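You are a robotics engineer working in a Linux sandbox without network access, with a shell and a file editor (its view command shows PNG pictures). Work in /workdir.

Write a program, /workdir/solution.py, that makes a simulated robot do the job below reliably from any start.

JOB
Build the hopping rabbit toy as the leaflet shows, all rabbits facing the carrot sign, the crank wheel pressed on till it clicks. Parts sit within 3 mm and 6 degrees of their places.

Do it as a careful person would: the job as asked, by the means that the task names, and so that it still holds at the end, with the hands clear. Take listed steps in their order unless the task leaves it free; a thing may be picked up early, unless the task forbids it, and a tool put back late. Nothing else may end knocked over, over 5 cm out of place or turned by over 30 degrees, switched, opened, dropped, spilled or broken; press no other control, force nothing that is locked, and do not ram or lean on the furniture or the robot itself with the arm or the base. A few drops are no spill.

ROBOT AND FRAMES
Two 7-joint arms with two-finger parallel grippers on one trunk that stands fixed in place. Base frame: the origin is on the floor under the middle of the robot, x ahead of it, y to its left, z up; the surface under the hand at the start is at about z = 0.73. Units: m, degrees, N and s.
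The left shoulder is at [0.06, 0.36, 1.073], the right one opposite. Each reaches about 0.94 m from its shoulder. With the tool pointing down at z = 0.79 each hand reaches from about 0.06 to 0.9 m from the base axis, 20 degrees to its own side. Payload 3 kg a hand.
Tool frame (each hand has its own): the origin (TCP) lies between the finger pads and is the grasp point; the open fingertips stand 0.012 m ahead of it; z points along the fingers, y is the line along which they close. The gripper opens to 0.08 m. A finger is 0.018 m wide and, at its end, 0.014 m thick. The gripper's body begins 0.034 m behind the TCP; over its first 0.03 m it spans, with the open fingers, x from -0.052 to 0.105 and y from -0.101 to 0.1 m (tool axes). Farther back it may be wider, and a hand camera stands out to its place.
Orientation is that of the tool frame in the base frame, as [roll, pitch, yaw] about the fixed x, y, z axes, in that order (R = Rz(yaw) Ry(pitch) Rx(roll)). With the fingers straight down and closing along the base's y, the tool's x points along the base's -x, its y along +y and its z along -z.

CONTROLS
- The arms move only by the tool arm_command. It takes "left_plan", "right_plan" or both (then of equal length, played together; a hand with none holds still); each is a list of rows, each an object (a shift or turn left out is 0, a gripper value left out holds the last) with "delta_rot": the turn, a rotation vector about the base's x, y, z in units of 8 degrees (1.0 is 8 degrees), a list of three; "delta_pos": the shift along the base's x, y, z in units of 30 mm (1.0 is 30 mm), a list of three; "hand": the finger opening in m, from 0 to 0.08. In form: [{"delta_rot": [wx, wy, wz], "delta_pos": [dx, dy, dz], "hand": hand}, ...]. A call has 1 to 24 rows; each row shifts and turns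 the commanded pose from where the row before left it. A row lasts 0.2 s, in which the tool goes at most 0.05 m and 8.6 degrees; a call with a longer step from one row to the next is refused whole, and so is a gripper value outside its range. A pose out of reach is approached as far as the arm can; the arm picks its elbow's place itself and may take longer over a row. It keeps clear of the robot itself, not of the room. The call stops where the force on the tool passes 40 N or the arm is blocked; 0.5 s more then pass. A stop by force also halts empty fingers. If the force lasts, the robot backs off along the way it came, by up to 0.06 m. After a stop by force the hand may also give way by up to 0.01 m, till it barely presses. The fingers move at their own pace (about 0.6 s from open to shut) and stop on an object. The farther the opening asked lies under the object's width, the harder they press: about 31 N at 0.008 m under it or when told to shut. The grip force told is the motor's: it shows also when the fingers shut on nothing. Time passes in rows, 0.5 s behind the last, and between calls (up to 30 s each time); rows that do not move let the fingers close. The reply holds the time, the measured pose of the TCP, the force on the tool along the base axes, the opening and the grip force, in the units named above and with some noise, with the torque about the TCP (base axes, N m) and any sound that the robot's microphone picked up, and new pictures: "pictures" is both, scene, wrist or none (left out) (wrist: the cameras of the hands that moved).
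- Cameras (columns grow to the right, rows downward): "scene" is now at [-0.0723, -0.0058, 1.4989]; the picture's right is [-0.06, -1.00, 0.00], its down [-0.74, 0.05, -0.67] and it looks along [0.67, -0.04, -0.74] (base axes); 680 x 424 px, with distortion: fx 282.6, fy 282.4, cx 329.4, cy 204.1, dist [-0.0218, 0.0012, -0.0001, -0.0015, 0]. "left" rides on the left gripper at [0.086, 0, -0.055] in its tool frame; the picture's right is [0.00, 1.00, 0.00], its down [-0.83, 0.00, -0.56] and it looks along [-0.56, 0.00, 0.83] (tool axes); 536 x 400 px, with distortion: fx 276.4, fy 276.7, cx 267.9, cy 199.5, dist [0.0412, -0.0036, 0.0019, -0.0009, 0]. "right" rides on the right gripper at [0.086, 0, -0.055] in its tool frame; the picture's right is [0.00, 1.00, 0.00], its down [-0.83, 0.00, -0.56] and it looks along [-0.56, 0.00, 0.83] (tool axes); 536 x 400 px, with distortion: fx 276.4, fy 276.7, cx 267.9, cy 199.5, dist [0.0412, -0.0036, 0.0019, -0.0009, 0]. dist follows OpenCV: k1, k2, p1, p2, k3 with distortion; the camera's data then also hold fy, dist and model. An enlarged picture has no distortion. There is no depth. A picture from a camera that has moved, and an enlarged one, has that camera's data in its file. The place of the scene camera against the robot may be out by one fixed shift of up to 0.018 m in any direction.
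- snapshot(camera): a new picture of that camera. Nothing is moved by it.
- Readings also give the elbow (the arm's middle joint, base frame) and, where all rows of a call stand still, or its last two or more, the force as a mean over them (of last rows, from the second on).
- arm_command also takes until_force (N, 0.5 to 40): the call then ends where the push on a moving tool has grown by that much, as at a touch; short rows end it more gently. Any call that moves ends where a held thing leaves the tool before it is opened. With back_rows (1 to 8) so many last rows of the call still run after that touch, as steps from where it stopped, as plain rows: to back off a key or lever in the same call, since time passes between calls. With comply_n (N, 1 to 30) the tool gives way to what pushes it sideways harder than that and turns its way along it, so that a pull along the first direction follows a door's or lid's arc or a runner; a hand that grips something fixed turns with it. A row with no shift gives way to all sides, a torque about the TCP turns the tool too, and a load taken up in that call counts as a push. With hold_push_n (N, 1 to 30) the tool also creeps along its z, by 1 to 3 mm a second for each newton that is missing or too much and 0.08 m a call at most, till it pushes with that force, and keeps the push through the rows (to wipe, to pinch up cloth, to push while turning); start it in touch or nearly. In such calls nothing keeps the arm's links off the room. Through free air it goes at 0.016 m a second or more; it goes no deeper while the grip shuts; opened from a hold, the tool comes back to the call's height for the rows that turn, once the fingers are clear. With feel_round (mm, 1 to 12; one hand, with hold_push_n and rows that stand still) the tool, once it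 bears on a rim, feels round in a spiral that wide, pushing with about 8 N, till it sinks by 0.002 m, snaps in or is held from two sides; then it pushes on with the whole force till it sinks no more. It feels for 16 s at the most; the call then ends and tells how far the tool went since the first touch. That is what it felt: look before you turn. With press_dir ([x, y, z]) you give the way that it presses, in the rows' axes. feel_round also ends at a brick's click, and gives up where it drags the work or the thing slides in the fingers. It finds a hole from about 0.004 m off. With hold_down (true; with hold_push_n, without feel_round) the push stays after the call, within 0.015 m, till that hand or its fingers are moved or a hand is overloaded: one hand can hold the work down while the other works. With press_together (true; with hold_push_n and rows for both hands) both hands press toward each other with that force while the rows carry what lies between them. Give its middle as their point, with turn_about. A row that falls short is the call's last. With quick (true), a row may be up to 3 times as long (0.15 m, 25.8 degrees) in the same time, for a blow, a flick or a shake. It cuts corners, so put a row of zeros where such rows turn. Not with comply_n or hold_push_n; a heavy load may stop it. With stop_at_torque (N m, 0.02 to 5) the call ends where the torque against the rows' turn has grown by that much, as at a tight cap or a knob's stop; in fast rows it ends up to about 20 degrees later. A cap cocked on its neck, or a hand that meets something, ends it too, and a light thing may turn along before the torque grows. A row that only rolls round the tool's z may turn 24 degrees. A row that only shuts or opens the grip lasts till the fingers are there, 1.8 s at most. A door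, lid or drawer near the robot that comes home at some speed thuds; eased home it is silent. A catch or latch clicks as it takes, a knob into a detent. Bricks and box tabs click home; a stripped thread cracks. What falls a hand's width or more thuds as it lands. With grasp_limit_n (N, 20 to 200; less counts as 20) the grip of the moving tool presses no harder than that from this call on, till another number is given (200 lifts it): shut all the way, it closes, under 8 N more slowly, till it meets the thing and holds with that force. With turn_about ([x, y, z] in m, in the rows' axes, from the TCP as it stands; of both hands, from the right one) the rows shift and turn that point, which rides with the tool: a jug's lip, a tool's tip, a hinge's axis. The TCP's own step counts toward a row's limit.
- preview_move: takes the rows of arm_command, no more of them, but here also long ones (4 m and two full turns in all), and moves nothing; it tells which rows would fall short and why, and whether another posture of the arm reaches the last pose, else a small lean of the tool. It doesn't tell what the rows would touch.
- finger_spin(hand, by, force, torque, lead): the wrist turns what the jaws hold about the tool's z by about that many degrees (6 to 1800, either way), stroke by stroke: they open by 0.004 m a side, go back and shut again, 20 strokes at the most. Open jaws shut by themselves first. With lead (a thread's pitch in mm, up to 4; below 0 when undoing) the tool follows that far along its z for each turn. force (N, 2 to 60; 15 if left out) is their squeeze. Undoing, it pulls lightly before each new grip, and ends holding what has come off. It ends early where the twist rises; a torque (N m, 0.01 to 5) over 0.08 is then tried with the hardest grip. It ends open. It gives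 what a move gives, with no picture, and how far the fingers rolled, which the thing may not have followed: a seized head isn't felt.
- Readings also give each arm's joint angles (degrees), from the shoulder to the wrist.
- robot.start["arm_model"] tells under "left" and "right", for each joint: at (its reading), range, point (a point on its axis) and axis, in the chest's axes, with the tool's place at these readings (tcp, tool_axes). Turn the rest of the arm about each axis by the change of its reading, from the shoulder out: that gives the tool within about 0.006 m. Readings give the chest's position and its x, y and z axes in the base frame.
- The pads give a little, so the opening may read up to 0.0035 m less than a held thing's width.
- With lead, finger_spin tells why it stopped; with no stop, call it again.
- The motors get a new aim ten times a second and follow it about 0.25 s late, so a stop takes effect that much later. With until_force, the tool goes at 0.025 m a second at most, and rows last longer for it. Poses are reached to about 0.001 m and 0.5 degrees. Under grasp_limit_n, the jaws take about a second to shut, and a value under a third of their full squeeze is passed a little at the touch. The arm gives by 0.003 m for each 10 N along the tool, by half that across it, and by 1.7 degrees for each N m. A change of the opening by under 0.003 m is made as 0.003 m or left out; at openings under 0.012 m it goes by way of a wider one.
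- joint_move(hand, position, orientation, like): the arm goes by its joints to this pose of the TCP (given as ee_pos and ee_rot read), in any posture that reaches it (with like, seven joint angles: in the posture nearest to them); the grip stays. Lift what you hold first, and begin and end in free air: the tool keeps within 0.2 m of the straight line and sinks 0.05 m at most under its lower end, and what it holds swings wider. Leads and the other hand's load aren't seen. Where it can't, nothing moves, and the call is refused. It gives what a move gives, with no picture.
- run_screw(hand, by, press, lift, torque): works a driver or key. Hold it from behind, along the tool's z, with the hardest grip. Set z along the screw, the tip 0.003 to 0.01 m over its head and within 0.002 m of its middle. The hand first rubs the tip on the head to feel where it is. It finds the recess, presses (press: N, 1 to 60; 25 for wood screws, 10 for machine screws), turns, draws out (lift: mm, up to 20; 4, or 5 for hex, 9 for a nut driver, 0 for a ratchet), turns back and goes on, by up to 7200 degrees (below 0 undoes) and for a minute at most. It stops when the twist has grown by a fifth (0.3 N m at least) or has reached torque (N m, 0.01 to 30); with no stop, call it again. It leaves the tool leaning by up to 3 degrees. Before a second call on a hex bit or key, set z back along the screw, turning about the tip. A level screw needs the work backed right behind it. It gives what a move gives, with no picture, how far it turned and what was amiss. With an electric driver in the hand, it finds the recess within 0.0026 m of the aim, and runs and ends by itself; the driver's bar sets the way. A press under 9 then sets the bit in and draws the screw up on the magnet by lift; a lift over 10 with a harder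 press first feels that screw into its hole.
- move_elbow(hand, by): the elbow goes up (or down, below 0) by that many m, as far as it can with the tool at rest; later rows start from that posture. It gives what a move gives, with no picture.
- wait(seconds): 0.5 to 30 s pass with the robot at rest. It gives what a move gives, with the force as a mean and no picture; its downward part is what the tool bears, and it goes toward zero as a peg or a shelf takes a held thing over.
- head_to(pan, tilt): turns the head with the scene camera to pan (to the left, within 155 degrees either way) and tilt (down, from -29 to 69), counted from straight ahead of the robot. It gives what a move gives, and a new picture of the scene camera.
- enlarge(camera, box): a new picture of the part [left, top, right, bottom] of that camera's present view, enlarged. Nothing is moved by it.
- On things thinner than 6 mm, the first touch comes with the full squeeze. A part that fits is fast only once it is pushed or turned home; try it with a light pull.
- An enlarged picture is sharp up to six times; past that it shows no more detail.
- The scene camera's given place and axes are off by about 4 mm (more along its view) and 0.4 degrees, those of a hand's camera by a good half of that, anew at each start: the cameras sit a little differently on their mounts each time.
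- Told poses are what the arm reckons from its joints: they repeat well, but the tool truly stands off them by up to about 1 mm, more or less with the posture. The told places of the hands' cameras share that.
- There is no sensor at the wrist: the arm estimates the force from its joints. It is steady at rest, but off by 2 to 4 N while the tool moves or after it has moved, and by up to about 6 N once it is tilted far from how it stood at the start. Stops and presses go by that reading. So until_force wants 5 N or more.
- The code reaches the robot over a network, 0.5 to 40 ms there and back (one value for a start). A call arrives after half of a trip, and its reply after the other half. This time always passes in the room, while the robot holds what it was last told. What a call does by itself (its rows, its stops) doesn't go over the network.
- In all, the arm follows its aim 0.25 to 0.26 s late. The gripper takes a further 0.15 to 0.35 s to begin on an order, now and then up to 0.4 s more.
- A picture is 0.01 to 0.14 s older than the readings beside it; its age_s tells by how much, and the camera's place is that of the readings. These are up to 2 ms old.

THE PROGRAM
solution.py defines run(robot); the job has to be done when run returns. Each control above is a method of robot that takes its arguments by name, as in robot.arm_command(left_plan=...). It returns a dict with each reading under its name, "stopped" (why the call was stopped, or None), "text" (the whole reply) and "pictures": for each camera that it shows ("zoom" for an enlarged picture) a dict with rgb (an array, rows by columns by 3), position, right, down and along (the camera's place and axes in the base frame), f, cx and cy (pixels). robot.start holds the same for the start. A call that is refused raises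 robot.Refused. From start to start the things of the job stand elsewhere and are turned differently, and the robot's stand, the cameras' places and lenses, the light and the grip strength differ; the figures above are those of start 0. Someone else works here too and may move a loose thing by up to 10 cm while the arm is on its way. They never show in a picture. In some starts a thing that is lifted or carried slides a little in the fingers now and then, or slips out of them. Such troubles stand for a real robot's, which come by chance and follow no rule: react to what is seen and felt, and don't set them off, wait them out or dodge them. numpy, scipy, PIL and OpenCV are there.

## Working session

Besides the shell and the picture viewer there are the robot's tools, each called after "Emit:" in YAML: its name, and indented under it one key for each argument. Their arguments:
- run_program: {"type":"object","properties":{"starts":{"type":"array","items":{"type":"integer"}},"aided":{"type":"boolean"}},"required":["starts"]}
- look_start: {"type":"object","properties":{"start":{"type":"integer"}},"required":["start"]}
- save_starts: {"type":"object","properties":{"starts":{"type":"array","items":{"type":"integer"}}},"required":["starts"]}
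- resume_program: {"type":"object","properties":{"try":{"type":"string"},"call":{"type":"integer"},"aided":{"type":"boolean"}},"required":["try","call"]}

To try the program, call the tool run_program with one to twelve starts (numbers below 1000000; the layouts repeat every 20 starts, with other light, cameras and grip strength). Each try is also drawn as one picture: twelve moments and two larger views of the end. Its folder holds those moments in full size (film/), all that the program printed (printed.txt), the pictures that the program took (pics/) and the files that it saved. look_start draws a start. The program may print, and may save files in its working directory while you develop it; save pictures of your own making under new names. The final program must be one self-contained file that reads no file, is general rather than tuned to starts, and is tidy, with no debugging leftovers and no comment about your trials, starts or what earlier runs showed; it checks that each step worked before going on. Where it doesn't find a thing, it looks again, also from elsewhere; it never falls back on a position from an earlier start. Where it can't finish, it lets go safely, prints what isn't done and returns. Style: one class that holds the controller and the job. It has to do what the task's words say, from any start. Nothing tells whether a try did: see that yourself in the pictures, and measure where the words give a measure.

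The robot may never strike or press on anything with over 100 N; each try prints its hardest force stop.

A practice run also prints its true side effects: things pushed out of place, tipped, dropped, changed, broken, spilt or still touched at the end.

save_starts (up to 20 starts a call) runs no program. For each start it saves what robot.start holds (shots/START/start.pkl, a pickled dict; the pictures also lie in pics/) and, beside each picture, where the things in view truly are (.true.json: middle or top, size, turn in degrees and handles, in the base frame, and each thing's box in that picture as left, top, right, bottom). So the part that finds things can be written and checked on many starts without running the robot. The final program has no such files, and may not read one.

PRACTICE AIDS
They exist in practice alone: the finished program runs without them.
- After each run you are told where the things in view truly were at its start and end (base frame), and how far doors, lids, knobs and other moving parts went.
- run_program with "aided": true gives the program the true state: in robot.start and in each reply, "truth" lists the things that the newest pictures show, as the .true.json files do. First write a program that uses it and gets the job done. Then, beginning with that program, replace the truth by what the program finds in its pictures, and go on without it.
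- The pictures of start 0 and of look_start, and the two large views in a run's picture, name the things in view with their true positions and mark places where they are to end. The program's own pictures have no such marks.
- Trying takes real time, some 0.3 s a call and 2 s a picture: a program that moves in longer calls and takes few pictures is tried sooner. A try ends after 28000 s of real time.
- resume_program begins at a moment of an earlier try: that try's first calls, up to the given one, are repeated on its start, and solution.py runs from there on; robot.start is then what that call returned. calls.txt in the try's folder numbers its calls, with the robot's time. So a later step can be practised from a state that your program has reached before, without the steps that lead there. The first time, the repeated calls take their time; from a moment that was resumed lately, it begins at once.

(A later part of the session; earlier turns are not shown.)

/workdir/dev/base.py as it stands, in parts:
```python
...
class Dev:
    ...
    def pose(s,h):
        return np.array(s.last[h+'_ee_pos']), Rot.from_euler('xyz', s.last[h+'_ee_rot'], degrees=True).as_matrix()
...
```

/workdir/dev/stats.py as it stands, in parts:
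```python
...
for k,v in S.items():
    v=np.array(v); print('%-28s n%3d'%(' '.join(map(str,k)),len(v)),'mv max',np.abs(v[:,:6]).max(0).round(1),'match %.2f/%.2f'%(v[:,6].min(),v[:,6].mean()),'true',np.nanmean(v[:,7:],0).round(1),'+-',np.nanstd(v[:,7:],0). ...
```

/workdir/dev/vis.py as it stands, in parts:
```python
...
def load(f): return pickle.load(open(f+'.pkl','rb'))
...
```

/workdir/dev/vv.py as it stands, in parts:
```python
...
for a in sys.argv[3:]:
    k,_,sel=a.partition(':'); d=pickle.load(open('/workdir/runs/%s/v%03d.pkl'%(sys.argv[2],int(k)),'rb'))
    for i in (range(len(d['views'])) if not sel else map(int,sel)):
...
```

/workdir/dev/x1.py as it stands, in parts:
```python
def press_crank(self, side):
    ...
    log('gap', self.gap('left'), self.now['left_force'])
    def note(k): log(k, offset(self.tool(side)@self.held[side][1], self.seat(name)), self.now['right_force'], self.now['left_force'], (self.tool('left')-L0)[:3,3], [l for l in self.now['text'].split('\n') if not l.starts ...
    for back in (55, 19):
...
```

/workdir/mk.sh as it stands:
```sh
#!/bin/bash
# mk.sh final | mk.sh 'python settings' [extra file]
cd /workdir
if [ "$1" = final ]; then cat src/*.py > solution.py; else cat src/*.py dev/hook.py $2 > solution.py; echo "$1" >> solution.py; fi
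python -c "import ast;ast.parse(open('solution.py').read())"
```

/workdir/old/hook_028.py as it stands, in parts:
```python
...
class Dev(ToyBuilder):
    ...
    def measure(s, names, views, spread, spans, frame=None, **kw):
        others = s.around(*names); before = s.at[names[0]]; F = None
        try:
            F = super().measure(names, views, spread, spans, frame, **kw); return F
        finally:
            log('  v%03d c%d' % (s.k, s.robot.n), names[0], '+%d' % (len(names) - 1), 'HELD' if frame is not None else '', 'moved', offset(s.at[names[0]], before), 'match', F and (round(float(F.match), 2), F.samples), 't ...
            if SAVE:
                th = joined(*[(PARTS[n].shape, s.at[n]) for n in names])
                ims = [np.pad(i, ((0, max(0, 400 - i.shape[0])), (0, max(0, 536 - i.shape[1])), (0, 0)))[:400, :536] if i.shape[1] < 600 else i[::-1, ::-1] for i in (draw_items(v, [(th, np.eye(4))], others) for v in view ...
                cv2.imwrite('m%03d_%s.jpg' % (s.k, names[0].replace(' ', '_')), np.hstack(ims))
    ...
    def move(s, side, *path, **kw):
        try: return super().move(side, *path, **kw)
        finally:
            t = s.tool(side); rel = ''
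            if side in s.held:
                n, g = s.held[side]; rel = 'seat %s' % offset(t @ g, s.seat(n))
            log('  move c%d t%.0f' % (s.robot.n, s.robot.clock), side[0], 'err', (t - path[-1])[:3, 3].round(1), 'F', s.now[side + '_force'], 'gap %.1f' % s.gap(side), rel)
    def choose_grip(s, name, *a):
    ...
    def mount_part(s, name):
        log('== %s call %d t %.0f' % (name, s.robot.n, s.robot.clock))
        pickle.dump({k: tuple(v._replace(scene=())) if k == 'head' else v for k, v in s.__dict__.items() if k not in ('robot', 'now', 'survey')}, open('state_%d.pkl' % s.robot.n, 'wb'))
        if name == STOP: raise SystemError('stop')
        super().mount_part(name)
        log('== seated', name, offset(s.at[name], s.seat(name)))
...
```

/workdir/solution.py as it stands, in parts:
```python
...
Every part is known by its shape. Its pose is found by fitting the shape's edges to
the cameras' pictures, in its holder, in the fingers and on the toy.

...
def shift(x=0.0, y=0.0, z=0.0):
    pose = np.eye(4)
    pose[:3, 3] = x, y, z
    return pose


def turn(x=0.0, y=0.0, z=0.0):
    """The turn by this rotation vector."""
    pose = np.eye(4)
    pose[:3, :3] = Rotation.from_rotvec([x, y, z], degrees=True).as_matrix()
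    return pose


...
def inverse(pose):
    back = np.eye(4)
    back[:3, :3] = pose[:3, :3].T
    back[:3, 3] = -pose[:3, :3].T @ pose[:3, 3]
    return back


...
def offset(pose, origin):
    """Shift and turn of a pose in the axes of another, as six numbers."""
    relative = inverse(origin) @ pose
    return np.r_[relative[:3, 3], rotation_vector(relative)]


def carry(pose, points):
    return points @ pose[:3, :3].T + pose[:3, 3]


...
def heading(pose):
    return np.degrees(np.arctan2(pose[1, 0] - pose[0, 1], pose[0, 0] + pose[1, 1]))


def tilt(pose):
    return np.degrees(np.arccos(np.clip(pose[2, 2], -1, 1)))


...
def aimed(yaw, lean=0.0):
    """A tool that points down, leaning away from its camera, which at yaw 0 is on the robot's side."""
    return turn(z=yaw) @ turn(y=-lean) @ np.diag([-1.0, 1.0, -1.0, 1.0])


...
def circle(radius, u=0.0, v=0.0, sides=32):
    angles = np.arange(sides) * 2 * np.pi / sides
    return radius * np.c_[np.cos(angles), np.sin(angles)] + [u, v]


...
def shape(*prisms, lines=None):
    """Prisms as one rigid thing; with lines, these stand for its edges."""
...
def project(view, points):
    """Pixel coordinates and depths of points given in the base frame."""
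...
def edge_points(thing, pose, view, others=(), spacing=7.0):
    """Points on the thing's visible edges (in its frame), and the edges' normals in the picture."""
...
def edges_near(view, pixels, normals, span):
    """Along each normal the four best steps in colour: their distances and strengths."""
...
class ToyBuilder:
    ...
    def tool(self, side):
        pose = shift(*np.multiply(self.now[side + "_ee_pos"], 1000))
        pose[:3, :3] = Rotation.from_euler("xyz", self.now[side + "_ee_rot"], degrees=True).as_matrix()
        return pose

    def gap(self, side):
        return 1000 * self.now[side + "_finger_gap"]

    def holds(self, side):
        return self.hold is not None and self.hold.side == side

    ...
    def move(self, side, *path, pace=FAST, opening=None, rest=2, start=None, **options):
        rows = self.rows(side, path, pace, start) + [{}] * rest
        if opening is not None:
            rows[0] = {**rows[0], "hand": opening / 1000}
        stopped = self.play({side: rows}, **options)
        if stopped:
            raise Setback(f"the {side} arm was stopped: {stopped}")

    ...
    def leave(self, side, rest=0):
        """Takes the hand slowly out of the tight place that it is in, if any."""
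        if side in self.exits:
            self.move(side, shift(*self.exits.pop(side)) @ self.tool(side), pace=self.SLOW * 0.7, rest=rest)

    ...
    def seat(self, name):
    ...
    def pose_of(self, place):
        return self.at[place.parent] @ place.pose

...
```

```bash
        return not (collide(self.hand(hold.side, tool, hold.width + 3), part) or any(
            collide(self.hand(hold.side, backed(tool, way), self.opening(hold)), self.obstacles(hold.name) + part)
            for way in (0, 15, 35)))

    def strain_at(self, hold, place):
        if place.parent == "cam shaft":
            usual = next(self.usual_holds(hold.name, None))[1]
            if hold.side != usual.side or np.abs(offset(hold.tool, usual.tool)).max() > 8:
                return np.inf
        return self.strain(hold.side, self.pose_of(place) @ hold.tool, place.depth + self.CLEARANCE)

    def suits(self, hold, place):
        return self.strain_at(hold, place) < np.inf and self.has_room(hold, self.pose_of(place))

    def usual_holds(self, name, _):
        kind = PARTS[name].kind
        for order, grip in enumerate(kind.grips):
            for lean in range(grip.leans[0], grip.leans[1] + 1, 5):
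                tool = shift(*grip.point) @ shift(z=lean / 10) @ aimed(grip.yaw, lean) @ shift(z=-GROOVE)
                yield 12 * order, Hold(name, grip.side, tool, kind.width)

    def all_holds(self, name, pose):
        """The usual holds, and pinches from every side with the fingertips more or less far past their point."""
        yield from self.usual_holds(name, pose)
        for pinch, flip, angle in product(PARTS[name].kind.pinches, (0, 180), np.arange(0, 360, 7.5)):
            tool = pose @ shift(*pinch.point) @ aimed(pinch.yaw + flip, angle) @ shift(z=-GROOVE)
            if tool[2, 2] < -0.45:
                for side, bite in product(self.OTHER, (7, 4, 1.7)):
                    way = 10 * abs(tool[2, 0]) - 7 * tool[2, 2] - bite
                    yield 60 - 5 * bite, Hold(name, side, inverse(pose) @ backed(tool, way), pinch.width)

    def options(self, holds, name, pose, place):
        """The holds that take the part from this pose to the place, easiest first, each with the part's pose."""
        options = []
        for twin in PARTS[name].kind.twins:
            start = pose @ turn(z=twin)
            for cost, hold in holds(name, start):
                cost += self.strain(hold.side, start @ hold.tool, 60) + bool(twin)
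                if cost < np.inf:
                    options.append((cost + self.strain_at(hold, place), hold, start))
        return ((hold, start) for cost, hold, start in sorted(options, key=lambda option: option[0])
                if cost < np.inf and self.has_room(hold, start) and self.has_room(hold, self.pose_of(place)))

    def can_follow(self, hold, *poses):
        """Whether the arm's joints let it take the part through these poses."""
        path = [self.tool(hold.side)]
        for pose in poses:
            path += self.way(hold.side, path[-1], pose @ hold.tool)
        rows = [row for leg in zip(path, path[1:]) for row in rows_between(*leg, 1000, 180)]
        return f"{hold.side} hand would fall short" not in self.robot.preview_move(**{hold.side + "_plan": rows})

    def places(self, name):
        """The part's seat, then the places where it can be put down to be taken anew."""
        kind = PARTS[name].kind
        seats = [name] + [other for other in PARTS if PARTS[other].kind is kind and other not in (name, *self.built)]
        spots = [inverse(self.at["mat"]) @ self.spare_spot(side) for side in self.OTHER]
        return [*map(self.seat, seats), Place("mat", shift(*self.homes[name]), kind.sunk),
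                *[Place("mat", resting(self.shapes[name], spot @ turn(z=yaw) @ turn(*rest), TABLE_Z), 0)
                  for rest in kind.rests[:3] for spot in spots for yaw in range(0, 360, 45)]]

    def plan(self, name):
        """A hold on the part, and its seat or a place from which another hold gets it there."""
        places, pose = self.places(name), squared(self.at[name])
        for holds in (self.usual_holds, self.all_holds):
            unusual = holds == self.all_holds
            for side in self.OTHER if unusual else ():
                self.park(side)
            for place in places:
                option = next((option for option in islice(self.options(holds, name, pose, place), 8)
                               if not unusual or self.can_follow(*option, self.pose_of(place))), None)
                if option and (place is places[0] or any(self.options(holds, name, self.pose_of(place), places[0]))):
                    hold, self.at[name] = option
                    return hold, place
        raise Setback(f"no hand can take the {name} from where it is")

    # ------------------------------------------------------------ handling parts

    def pick(self, hold):
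        name, side = hold.name, hold.side

        def grasp():
            return squared(self.at[name]) @ hold.tool

        self.make_room(side)
        self.travel(side, backed(grasp(), 45), opening=self.opening(hold))
        self.measure([name], self.look(side, self.corners(name)), self.NEARBY)
        self.exits[side] = (backed(grasp(), 45) - grasp())[:3, 3]
        self.move(side, backed(grasp(), 35), grasp(), pace=self.SLOW, until_force=self.TOUCH)
        self.measure([name], self.look(side, self.corners(name)), Leeway((1, 1, 1, 0.3, 0.3, 1), (2, 0.8)), least=0.45)
        if np.abs(offset(grasp(), self.tool(side))[:3]).max() > 1.0:
            self.move(side, grasp())
        self.set_opening(side, 0)
        if not max(0.4 * hold.width, hold.width - 5) < self.gap(side) < hold.width + 3:
            self.set_opening(side, self.opening(hold))
            raise Setback(f"the fingers did not close on the {name}")
        self.hold = hold
        self.exits[side] = 0, 0, 32

    def release(self):
        hold, self.hold = self.hold, None
        tool = self.tool(hold.side)
        self.exits[hold.side] = (backed(tool, 40) - tool)[:3, 3]
        self.set_opening(hold.side, self.opening(hold))
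        self.leave(hold.side, rest=2)

    def release_at(self, place):
        name, side = self.hold.name, self.hold.side
        self.release()
        views = self.look(side, self.corners(name))
        self.check(name, place, self.watch_views(name) + views)

    def lay_aside(self):
        """Puts the held part on the table by touch, however it hangs in the fingers."""
        side = self.hold.side
        self.park(side)
        self.feel_down(side, self.tool(side)[2, 3] - self.spare_spot(side)[2, 3] - 14)
        self.release()

    def carry_to(self, pose):
        self.make_room(self.hold.side)
        self.travel(self.hold.side, pose @ self.hold.tool)

    def bring(self, *poses, pace=SLOW / 2, **options):
        self.move(self.hold.side, *[pose @ self.hold.tool for pose in poses], pace=pace, **options)

    def line_up(self, pose, point):
        """Brings a point of the held part right over its place in this pose; bobbing keeps the joints from sticking."""
        for bob in (1.5, -1.5) * 5:
            miss = (carry(pose, point) - carry(self.at[self.hold.name], point)) * [1, 1, 0]
            if (np.abs(miss @ pose[:3, :2]) < PARTS[self.hold.name].kind.within).all():
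                return
            self.nudge(self.hold.side, 0.55 * miss + [0, 0, bob])

    def peck(self, pose, point, depth):
        """From over its place, lowers a point of the held part to this depth under the pose; backs off if it does not go in."""
        name, side, point = self.hold.name, self.hold.side, np.array(point, float)
        self.bring(raised(pose, 2), pace=self.CREEP)
        self.line_up(pose, point)
        way = (carry(self.at[name], point) - carry(pose, point))[2] + depth
        self.nudge(side, (0, 0, -way))
        self.measure_held(self.look(side))
        miss = carry(self.at[name], point) - carry(pose, point)
        if miss[2] < -depth / 2 and np.abs(np.r_[miss[:2], offset(self.at[name], pose)[3:]]).max() < 2.5:
            return True
        self.nudge(side, (0, 0, max(way, 2 - miss[2])))
        return False

    def insert(self, place):
        name, side = self.hold.name, self.hold.side
        kind = PARTS[name].kind
        tight = np.eye(3)[int(kind.within[0] >= kind.within[1])]
        self.carry_to(raised(self.pose_of(place), place.depth + self.CLEARANCE))
        if kind.form == "flat":
            self.post_watch(place)
        self.aim(place)
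        self.exits[side] = 0, 0, place.depth + 10
        self.bring(raised(self.pose_of(place), place.depth + 4), until_force=self.TOUCH)
        for aside in self.SEARCH:
            self.aim(place)
            if self.peck(raised(self.pose_of(place), place.depth) @ shift(*aside * tight), (0, 0, 0), 4):
                break
        else:
            raise Setback(f"the {name} does not go in")
        bottom = self.pose_of(place)[2, 3]
        if not self.feel_down(side, self.at[name][2, 3] - bottom - 3):
            self.feel_down(side, self.at[name][2, 3] - bottom + (-0.5 if kind is RABBITS else 1.5), self.CREEP)
        if self.at[name][2, 3] > bottom + (12 if kind is RABBITS else 4):
            raise Setback(f"the {name} is held up on its way in")
        self.release_at(place)

    def set_down(self, place):
        side = self.hold.side
        self.carry_to(raised(self.pose_of(place), self.CLEARANCE))
        self.measure_held(self.look(side))
        self.exits[side] = 0, 0, self.CLEARANCE
        self.bring(raised(self.pose_of(place), 10), until_force=self.TOUCH)
        self.feel_down(side, 11.5, self.CREEP)
        self.release_at(place)

    # ------------------------------------------------------------ the crank wheel

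    def push_on_brace(self):
        return float(np.dot(self.now["left_force"], self.at["cam shaft"][:3, 1]))

    def brace_shaft(self):
        """Sets the left fingers astride the shaft, behind the middle cam; tells the idle reading of the push on them."""
        def fork(back):
            return levelled(self.at["cam shaft"]) @ shift(0, CAM_Y[1] + 7.5 + back, -1) @ aimed(-90, 20) @ shift(9, 0, -10)

        self.travel("left", raised(fork(8), 45), opening=15)
        self.measure_place(self.seat("crank wheel"), self.look("left"))
        self.exits["left"] = 4 * self.at["cam shaft"][:3, 1] + [0, 0, 60]
        self.move("left", raised(fork(8), 35), fork(6), fork(0.5), pace=self.SLOW)
        return self.push_on_brace()

    def squeeze_hands(self, way):
        """Moves both hands by this much toward each other along the shaft."""
        along = self.at["cam shaft"][:3, 1]
        self.play({side: [{"delta_pos": list(-sign * way * along / 4 / 30)}] * 4 + [{}] for side, sign in self.OUTWARD.items()})

    def fit_crank(self, place):
        def before(back, across=0.0, up=0.0):
            return self.pose_of(place) @ shift(across, -back, up)

        self.clicked = False
        self.carry_to(before(55))
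        idle = self.brace_shaft()
        for across, up in ((0, 0.2), (0, 1.3), (0, -1), (1.2, 0.2), (-1.2, 0.2)):
            self.measure_held(self.look("right", self.corners("crank wheel")))
            self.exits["right"] = -45 * self.at["cam shaft"][:3, 1]
            self.bring(before(21))
            views = self.look("right", cube(before(0)[:3, 3], 22))
            self.measure_held(views)
            self.measure(["right wall"], views, Leeway((2, 2, 2, 1, 0.1, 0.3), (4, 2, 0.8, 0.4)))
            self.at["cam shaft"][2, 3] = self.at["right wall"][2, 3] + PARTS["cam shaft"].seat[2] - PARTS["right wall"].seat[2]
            self.measure(["cam shaft"], views, Leeway((1, 2, 0.01, 0.01, 0.3, 0.2), (3, 1.2, 0.5)), least=0.45)
            self.bring(before(17, across, up), before(5, across, up), pace=self.CREEP)
            if self.push_on_brace() - idle < 3:
                break
            self.bring(before(55))
        else:
            raise Setback("the crank wheel does not go on")
        self.bring(before(0, 0, up), pace=self.CREEP)
        self.release()
        self.check("crank wheel", place, self.look("right", self.corners("crank wheel")), along=10)
        self.press_crank(idle)

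    def press_crank(self, idle):
        """Presses the wheel on with the shut right fingers against the bracing left ones, till it clicks."""
        place = self.seat("crank wheel")

        def presser(back):
            return levelled(self.pose_of(place)) @ shift(0, -17 - back, 0) @ aimed(-90, -15) @ shift(-9, 0, -10)

        self.travel("right", raised(presser(16), 40), opening=0)
        self.exits["right"] = [0, 0, 30] - 25 * self.at["cam shaft"][:3, 1]
        self.move("right", raised(presser(16), 10), presser(12), presser(0), pace=self.SLOW / 2)
        way = 0.0
        while not self.clicked and way < 22 and self.push_on_brace() - idle < 31:
            self.squeeze_hands(2.0)
            way += 2.0
        self.squeeze_hands(-way - 3)
        self.leave("left")
        self.leave("right")
        self.set_opening("right", 60)
        views = self.look("right", self.corners("crank wheel"))
        self.measure(["right wall"], views, self.NEARBY, self.built)
        self.check("crank wheel", place, views)
        if not self.clicked:
            raise Setback("the crank wheel did not click")

    def centre_handle(self):
        """Turns the crank's handle straight down by closing the fingers loosely round it."""
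        tool = levelled(self.pose_of(self.seat("crank wheel"))) @ shift(0, -36, -10) @ aimed(90, 35)
        back = shift(*-45 * tool[:3, 2])
        self.travel("right", back @ tool, opening=45)
        self.exits["right"] = back[:3, 3]
        self.move("right", tool, pace=self.SLOW, until_force=self.TOUCH)
        for opening in (25, 11, 45):
            self.set_opening("right", opening)

    # ------------------------------------------------------------ the deck

    def tab_places(self):
        """How far the tabs of the left and the right wall stand to the left of their places, seen from the head."""
        view = self.look_from_head(carry(self.at["plinth"], np.array([(0, 130, 0), (0, -150, 0), (0, 0, 130)])))
        view = self.set_right(view, ["deck"])
        self.head = self.head._replace(camera=view.camera)
        self.measure(["plinth"], [view], Leeway((3, 3, 0.1, 0.05, 0.05, 1), (5, 2.5, 1), 15, 4), self.built)
        places = []
        for name in ("left wall", "right wall"):
            self.at[name] = self.pose_of(self.seat(name))
            tab = carry(self.at[name], np.array([0, 0, 108]))
            change = self.misplacement([name], [view], Leeway((0.2, 0.3, 0.2, 2, 0.1, 0.1), (4, 2, 1)), least=0.5)
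            places.append((carry(change, tab) - tab) @ self.at[name][:3, 1])
        return places

    def fit_deck(self, place):
        """Sets the deck aslant on the left wall's tabs, then on the right wall's, then lowers it."""
        def aslant(along, y, height):
            return self.pose_of(place) @ shift(0, along + y, height) @ turn(x=-2) @ shift(y=-y)

        side = self.hold.side
        self.carry_to(aslant(0, WALL_Y, place.depth + self.CLEARANCE))
        self.measure_held(self.look(side))
        self.exits[side] = 0, 0, place.depth + 15
        self.bring(aslant(0, WALL_Y, place.depth + 9), until_force=self.TOUCH)
        for end, y in enumerate((WALL_Y, -WALL_Y)):
            for aside in self.SEARCH:
                self.measure_held(self.look(side))
                along = self.tab_places()[end] + aside
                if self.peck(aslant(along, y, place.depth), (0, y, 0), 3.4):
                    break
            else:
                raise Setback("the deck does not go on")
        self.bring(raised(self.pose_of(place), 5), raised(self.pose_of(place), -1.5), pace=self.CREEP)
        self.release_at(place)

    # ------------------------------------------------------------ the job

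    def deliver(self, place):
        if place.depth == 0:
            self.set_down(place)
        elif place.parent == "cam shaft":
            self.fit_crank(place)
        elif self.hold.name == "deck":
            self.fit_deck(place)
        else:
            self.insert(place)

    def recover(self, name, place, failures):
        """Gets the hands clear and finds things again; gives the place to try next with a part still held."""
        for side in self.OTHER:
            self.leave(side)
        if self.hold and failures > 1:
            self.resurvey(name)
        if self.hold:
            places = [each for each in (place, *self.places(name)) if failures < 3 or each.parent == "mat"]
            place = next((each for each in places if failures < 5 and self.suits(self.hold, each)), None)
            if place:
                return place
            self.lay_aside()
        self.resurvey(name)
        self.locate(name)
        return None

    def mount_part(self, name, failures=0):
        place = None
        for _ in range(self.ATTEMPTS):
            try:
                if failures:
                    place = self.recover(name, place, failures)
                if self.hold:
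                    self.deliver(place)
                elif name == "crank wheel" and not self.clicked and self.sits_at(name, self.seat(name), along=10):
                    self.make_room("left")
                    self.press_crank(self.brace_shaft())
                elif not self.sits_at(name, self.seat(name)):
                    hold, place = self.plan(name)
                    self.pick(hold)
                    failures = 0
                    self.deliver(place)
                failures = 0
                if self.sits_at(name, self.seat(name)):
                    self.built.append(name)
                    return
            except (Setback, self.robot.Refused) as trouble:
                print(f"{trouble}; trying again")
                failures += 1
        raise Setback(f"the {name} could not be put in its place")

    def inspect(self):
        """Looks at every part of the toy; those that do not sit right no longer count as built."""
        self.look_over("right", raised(self.at["plinth"], 90)[:3, 3], 40, 25)
        self.measure(self.built, self.look("right", self.corners(*self.built)), self.NEARBY, least=0.45)
        for name in self.built[1:]:
            try:
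                self.check(name, self.seat(name), self.look("right", self.corners(name))[-1:])
            except Setback as trouble:
                print(trouble)
                self.built.remove(name)

    def build(self):
        self.find_kit()
        for doubts in range(3):
            for name in PARTS:
                if name not in self.built:
                    self.mount_part(name, doubts)
            self.inspect()
            if abs(offset(self.at["crank wheel"], self.at["plinth"])[4]) > 4.5:
                self.centre_handle()
            elif len(self.built) > len(PARTS):
                return

    def run(self):
        for stage in (self.build, self.finish):
            try:
                stage()
            except (Setback, self.robot.Refused) as trouble:
                print(trouble)
        missing = [name for name in PARTS if name not in self.built]
        print("Not done: " + ", ".join(missing) if missing else "The toy is built.")

    def finish(self):
        """Puts down what is still held and takes both hands clear."""
        for side in self.OTHER:
            self.leave(side)
        if self.hold:
            self.lay_aside()
        for side in self.OTHER:
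            self.park(side)


def run(robot):
    ToyBuilder(robot).run()
EOF
python - <<'EOF'
p='/workdir/src/10_geom.py'; s=open(p).read()
s=s.replace("from itertools import product","from itertools import islice, product")
s=s.replace('''

# ---------------------------------------------------------------- shapes
''','''

def rows_between(start, goal, pace, angle):
    """Even rows of an arm's plan, none longer than the pace or the angle."""
    way, spin = goal[:3, 3] - start[:3, 3], rotation_vector(goal @ inverse(start))
    count = int(max(1, np.ceil(np.linalg.norm(way) / pace), np.ceil(np.linalg.norm(spin) / angle)))
    return [{"delta_pos": list(way / count / 30), "delta_rot": list(spin / count / 8)}] * count


# ---------------------------------------------------------------- shapes
''',1)
open(p,'w').write(s)
EOF
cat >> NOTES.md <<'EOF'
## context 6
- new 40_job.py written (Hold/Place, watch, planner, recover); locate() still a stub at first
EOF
./mk.sh final; wc -l solution.py
```

```text
1423 solution.py
```

```bash
cd /workdir && df -h . | tail -1 && du -sh runs && cat > dev/hook.py <<'EOF'


# ================================================================ DEV HOOKS
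import pickle, os, json, glob, time, traceback, builtins
np.set_printoptions(precision=2, suppress=True, linewidth=200)
LOG = open('log.txt', 'w')
def log(*a):
    builtins.print(*a, file=LOG, flush=True)
def print(*a):
    log('PRINT', *a); builtins.print(*[str(x)[:70] for x in a])
class Counting:
    def __init__(s, r): s.r = r; s.n = 0; s.start = r.start; s.Refused = r.Refused; s.truth = r.start.get('truth'); s.clock = 0
    def __getattr__(s, k):
        f = getattr(s.r, k)
        def g(**kw):
            s.n += 1; r = f(**kw)
            if r.get('truth'): s.truth = r['truth']
            s.clock = r.get('clock', s.clock)
            extra = [l for l in r['text'].split('\n') if l.strip() and l.split(':')[0] not in r and 'picture' not in l and 'truth' not in l]
            if k == 'preview_move': log('   preview', r['text'][:150].replace('\n', ' | '))
            elif r.get('stopped') or extra or r.get('heard'): log('   !! call', s.n, k, r.get('stopped'), r.get('heard'), [e[:160] for e in extra])
            return r
        return g
def draw_items(view, items, others):
    im = np.clip(view.image[..., ::-1], 0, 255).astype('u1').copy()
    for t, p in items:
        pts, n = edge_points(t, p, view, others)
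        if not len(pts): continue
        q, _ = project(view, carry(p, pts)); pl, st = edges_near(view, q, n, 3); ok = ((abs(pl) < 1.2) & (st > 0)).any(1)
        for a, o in zip(q, ok): cv2.circle(im, (int(a[0] * 16), int(a[1] * 16)), 14, (255, 255, 0) if o else (255, 0, 255), -1, cv2.LINE_AA, 4)
    return cv2.resize(im, (536, 400)) if im.shape[1] > 600 else cv2.resize(im[::-1, ::-1], (536, 400))
_find, LAST = find, [None]
def find(thing, guess, views, others, leeway):
    LAST[0] = F = _find(thing, guess, views, others, leeway); LAST[1:] = [(thing, others)]; return F
class Dev(ToyBuilder):
    k = 0; fired = ()
    def dump(s, views, side):
        s.k += 1
        if SAVE: pickle.dump(dict(views=[(x.image.astype('u1'), x.camera, x.focal, x.centre, x.dist) for x in views], tool=s.tool(side if side != 'head' else 'left'), tools={h: s.tool(h) for h in s.OTHER}, gaps={h: s.gap(h) for h in s.OTHER}, gap=s.gap(side if side != 'head' else 'left'), side=side, at=dict(s.at), hold=s.hold and tuple(s.hold), built=list(s.built), truth=s.robot.truth), open('v%03d.pkl' % s.k, 'wb'))
    def look(s, side, *c):
        v = super().look(side, *c); s.dump(v, side); return v
    def look_from_head(s, *a, **kw):
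        x = super().look_from_head(*a, **kw); s.dump([x], 'head'); return x
    def tab_places(s):
        r = super().tab_places(); log('  tabs', np.array(r)); return r
    def peck(s, *a):
        s.fault('peck'); r = super().peck(*a); log(' PECK', s.hold.name, r); return r
    def squeeze_hands(s, w):
        super().squeeze_hands(w); log('  squeeze', w, s.now['left_force'], s.now['right_force'])
    def true_miss(s, name, pose):
        c = s.shapes[name].corners; c = carry(pose, c); mid = (c.min(0) + c.max(0)) / 2
        d = [mid - np.array(t['centre']) * 1000 for t in s.robot.truth or [] if name.split()[-1] in t['name'].split() and 'centre' in t]
        return min(d, key=np.linalg.norm).round(1) if d else None
    def misplacement(s, names, views, leeway, frame=None, **kw):
        fr = s.at[names[0]] if frame is None else frame; who = sys._getframe(1).f_code.co_name
        if who == 'measure': who = sys._getframe(2).f_code.co_name
        try: return super().misplacement(names, views, leeway, frame, **kw)
        finally:
            F, (th, others) = LAST; new = F.pose @ inverse(fr) @ s.at[names[0]]
            log('  v%03d c%d' % (s.k, s.robot.n), who, names[0], '+%d' % (len(names) - 1), 'moved', offset(F.pose, fr) if who == 'set_right' else offset(new, s.at[names[0]]), 'match %.2f' % F.match, 'true', None if who == 'set_right' else s.true_miss(names[0], new))
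            if SAVE: cv2.imwrite('m%03d_%s_%s.jpg' % (s.k, who[-5:], names[0].replace(' ', '_')), np.hstack([draw_items(v, [(th, F.pose)], others) for v in views]))
    def calibrate(s, side):
        m = s.mount[side]; super().calibrate(side); log('calib', side, offset(s.mount[side], m))
    def play(s, plans, **kw):
        try: return super().play(plans, **kw)
        finally:
            for side in plans:
                t = s.tool(side); rel = 'seat %s' % offset(s.at[s.hold.name], s.pose_of(s.seat(s.hold.name))) if s.holds(side) else 'at %s' % t[:3, 3].round()
                log('  move c%d t%.0f' % (s.robot.n, s.robot.clock), side[0], 'err', (t - s.goal[side])[:3, 3].round(1), 'F', s.now[side + '_force'], 'gap %.1f' % s.gap(side), rel)
    def plan(s, name):
        t = time.time(); h, p = super().plan(name); a, b = s.at[name] @ h.tool @ aimed(0), s.pose_of(p) @ h.tool @ aimed(0)
        log(' PLAN', name, h.side, 'w', h.width, 'tcp', h.tool[:3, 3].round(1), 'lean/yaw %.0f %.0f -> %.0f %.0f' % (tilt(a), heading(a), tilt(b), heading(b)), 'to', p.parent, p.pose[:3, 3].round(), '%.1fs' % (time.time() - t)); return h, p
    def fault(s, stage):
        """FAULTS: {(part, stage): ('drop', share) | ('slide', dx, dz, turn)}"""
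        key = (s.hold.name, stage) if s.hold else None
        if key in FAULTS and key not in s.fired:
            s.fired = (*s.fired, key); f = FAULTS[key]; side = s.hold.side
            if f[0] == 'drop':
                if len(f) > 1: s.move(side, shift(*f[1]) @ s.tool(side) @ turn(*(f[2] if len(f) > 2 else (0, 0, 0))))
                log('FAULT', key, f); s.robot.arm_command(**{side + '_plan': [{'hand': min(0.08, s.hold.width / 1000 + 0.025)}, {}, {}]}); s.robot.arm_command(**{side + '_plan': [{'hand': 0}, {}]})
    def carry_to(s, pose):
        s.leave(s.hold.side); s.fault('lift'); super().carry_to(pose); s.fault('hover')
    def pick(s, hold):
        key = (hold.name, 'grip')
        if key in FAULTS and key not in s.fired:
            s.fired = (*s.fired, key); dx, dz, a = FAULTS[key][1:]; log('FAULT', key, FAULTS[key])
            super().pick(hold._replace(tool=hold.tool @ shift(dx, 0, dz) @ turn(y=a))); s.hold = hold
        else: super().pick(hold)
    def save_state(s):
        plain = lambda v: {k: plain(x) for k, x in v.items()} if isinstance(v, dict) else (type(v).__name__, [plain(x) for x in v]) if hasattr(v, '_fields') else [plain(x) for x in v] if isinstance(v, list) else ('tuple', [plain(x) for x in v]) if isinstance(v, tuple) else v
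        d = {k: v for k, v in s.__dict__.items() if k not in ('robot', 'now', 'find_kit')}; d['head'] = s.head._replace(scene=())
        pickle.dump(plain(d), open('state_%d.pkl' % s.robot.n, 'wb'))
    def recover(s, name, place, failures):
        log('== RECOVER', name, failures, 'call', s.robot.n); s.save_state(); return super().recover(name, place, failures)
    def inspect(s):
        log('== INSPECT call', s.robot.n); s.save_state(); super().inspect(); log('crank roll', offset(s.at['crank wheel'], s.at['plinth'])[4])
    def mount_part(s, name, *a):
        log('== %s call %d t %.0f' % (name, s.robot.n, s.robot.clock)); s.save_state()
        if name == STOP: raise SystemExit
        super().mount_part(name, *a)
def unplain(v):
    if isinstance(v, dict): return {k: unplain(x) for k, x in v.items()}
    if isinstance(v, list): return [unplain(x) for x in v]
    if isinstance(v, tuple): return tuple(unplain(x) for x in v[1]) if v[0] == 'tuple' else globals()[v[0]](*[unplain(x) for x in v[1]])
    return v
def run(robot):
    global FAULTS
    r = Counting(robot)
    if RESUME:
        d = Dev.__new__(Dev); d.__dict__.update(unplain(pickle.load(open(RESUME, 'rb')))); d.robot = r; d.now = robot.wait(seconds=0.5); d.find_kit = lambda: None
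        r.n = int(RESUME.split('_')[-1][:-4]) + 1
    else: d = Dev(r)
    if callable(FAULTS): FAULTS = FAULTS(np.random.default_rng(int(robot.start['pictures']['scene']['rgb'].sum()))); log('FAULTS', FAULTS)
    try: MAIN(d)
    except SystemExit: pass
    except Exception as e:
        log(traceback.format_exc()); builtins.print('ENDED', repr(e))
    builtins.print('built', len(d.built), 'calls', r.n, 'clock', r.clock)
import sys
SAVE, STOP, RESUME, FAULTS, MAIN = True, None, None, {}, lambda d: d.run()
EOF
cat > dev/smoke.py <<'EOF'
# smoke test: runs solution.py against a stub robot (no physics, stale pictures); catches python errors only
import pickle,sys,os,numpy as np,copy
from scipy.spatial.transform import Rotation as R
N=int(sys.argv[1]) if len(sys.argv)>1 else 0; QUICK=len(sys.argv)>2
os.makedirs('/tmp/smoke%d'%N,exist_ok=True); os.chdir('/tmp/smoke%d'%N)
G={'__name__':'sol'}; exec(compile(open('/workdir/solution.py').read(),'solution.py','exec'),G)
class Robot:
    class Refused(Exception): pass
    def __init__(s,n):
        s.start=pickle.load(open('/workdir/shots/%d/start.pkl'%n,'rb')); s.now={k:copy.copy(v) for k,v in s.start.items()}; s.now.update(stopped=None,text='',heard='snap'); s.now.pop('truth',0); s.t=0
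    def arm_command(s,left_plan=(),right_plan=(),**o):
        assert 0<max(len(left_plan),len(right_plan))<=24
        s.now=dict(s.now); s.now['clock']+=0.2*max(len(left_plan),len(right_plan))+.5
        for h,plan in (('left',left_plan),('right',right_plan)):
            for r in plan:
                p=np.array(r.get('delta_pos',[0,0,0]))*.03; w=np.array(r.get('delta_rot',[0,0,0]))*8
                assert np.linalg.norm(p)<=.05 and np.linalg.norm(w)<=8.6
                s.now[h+'_ee_pos']=list(np.add(s.now[h+'_ee_pos'],p)); s.now[h+'_ee_rot']=list((R.from_rotvec(w,degrees=True)*R.from_euler('xyz',s.now[h+'_ee_rot'],degrees=True)).as_euler('xyz',degrees=True))
                if 'hand' in r:
                    assert 0<=r['hand']<=.08
                    f=sys._getframe(); w=0
                    while f:
                        if f.f_code.co_name=='pick': w=f.f_locals['hold'].width/1000
                        f=f.f_back
                    s.now[h+'_finger_gap']=max(r['hand'],w)
        return s.now
    def wait(s,**k): return s.now
    def preview_move(s,**k):
        assert all(len(v)<=24 for v in k.values()); return dict(text='')
    def snapshot(s,camera): return dict(text='',pictures={camera:s.start['pictures'][camera]})
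    def head_to(s,**k): return dict(s.now,pictures={'scene':s.start['pictures']['scene']})
    def enlarge(s,camera,box): return dict(text='',pictures={'zoom':s.start['pictures'][camera]})
real=G['fit']; calls=[0]
def fit(thing,guess,views,*a,**k):
    calls[0]+=1
    if calls[0]==1:
        t=[t for t in views and robot.start['truth'] if 'board' in t['name']][0]['centre']; real(thing,guess,views,*a,**k)
        return G['Fit'](G['shift'](t[0]*1000,t[1]*1000,750),0.9)
    if not QUICK: real(thing,guess,views,*a,**k)
    return G['Fit'](guess,0.95 if QUICK or calls[0]%7 else 0.8)
G['fit']=fit; rs=G['search']
G['search']=lambda thing,guesses,*a,**k:(QUICK or rs(thing,guesses,*a,**k),[guesses[len(guesses)//2]])[1]
G['RESUME']=None; G['FAULTS']={}
if QUICK: G['SAVE']=False
robot=Robot(N)
if 'truth' not in robot.start:
    import json,glob; robot.start['truth']=json.load(open(glob.glob('/workdir/shots/%d/pics/*scene.true.json'%N)[0]))
    if isinstance(robot.start['truth'],dict): robot.start['truth']=[v for v in robot.start['truth'].values() if isinstance(v,list)][0]
G['ToyBuilder'].tell_rabbits=(lambda f:lambda s:(f(s),setattr(s,'homes',dict(G['HOMES'])),s.at.update({n:s.at['mat']@G['shift'](*h) for n,h in s.homes.items()})))(G['ToyBuilder'].tell_rabbits)
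G['run'](robot)
if os.path.exists('log.txt'): os.system('grep -A25 Traceback log.txt | tail -8')
EOF
ls shots/0 shots/0/pics; ./mk.sh "" && time python dev/smoke.py
```

```text
/dev/vda        252G  7.0G   75G   9% /
5.2G	runs
shots/0:
pics
start.pkl

shots/0/pics:
000_left.json
000_left.png
000_left.true.json
000_right.json
000_right.png
000_right.true.json
000_scene.json
000_scene.png
000_scene.true.json
no hand can take the cam shaft from where it is; trying again
the cam shaft was not found; trying again
the cam shaft was not found; trying again
the cam shaft was not found; trying again
the cam shaft was not found; trying again
the cam shaft was not found; trying again
the cam shaft was not found; trying again
the cam shaft was not found; trying again
the cam shaft was not found; trying again
the cam shaft was not found; trying again
the cam shaft was not found; trying again
the cam shaft was not found; trying again
the cam shaft could not be put in its place
Not done: cam shaft, crank wheel, deck, left guide, middle guide, righ
built 3 calls 118 clock 104.20000000000006
real	0m49.087s
user	0m48.429s
sys	0m0.760s
```

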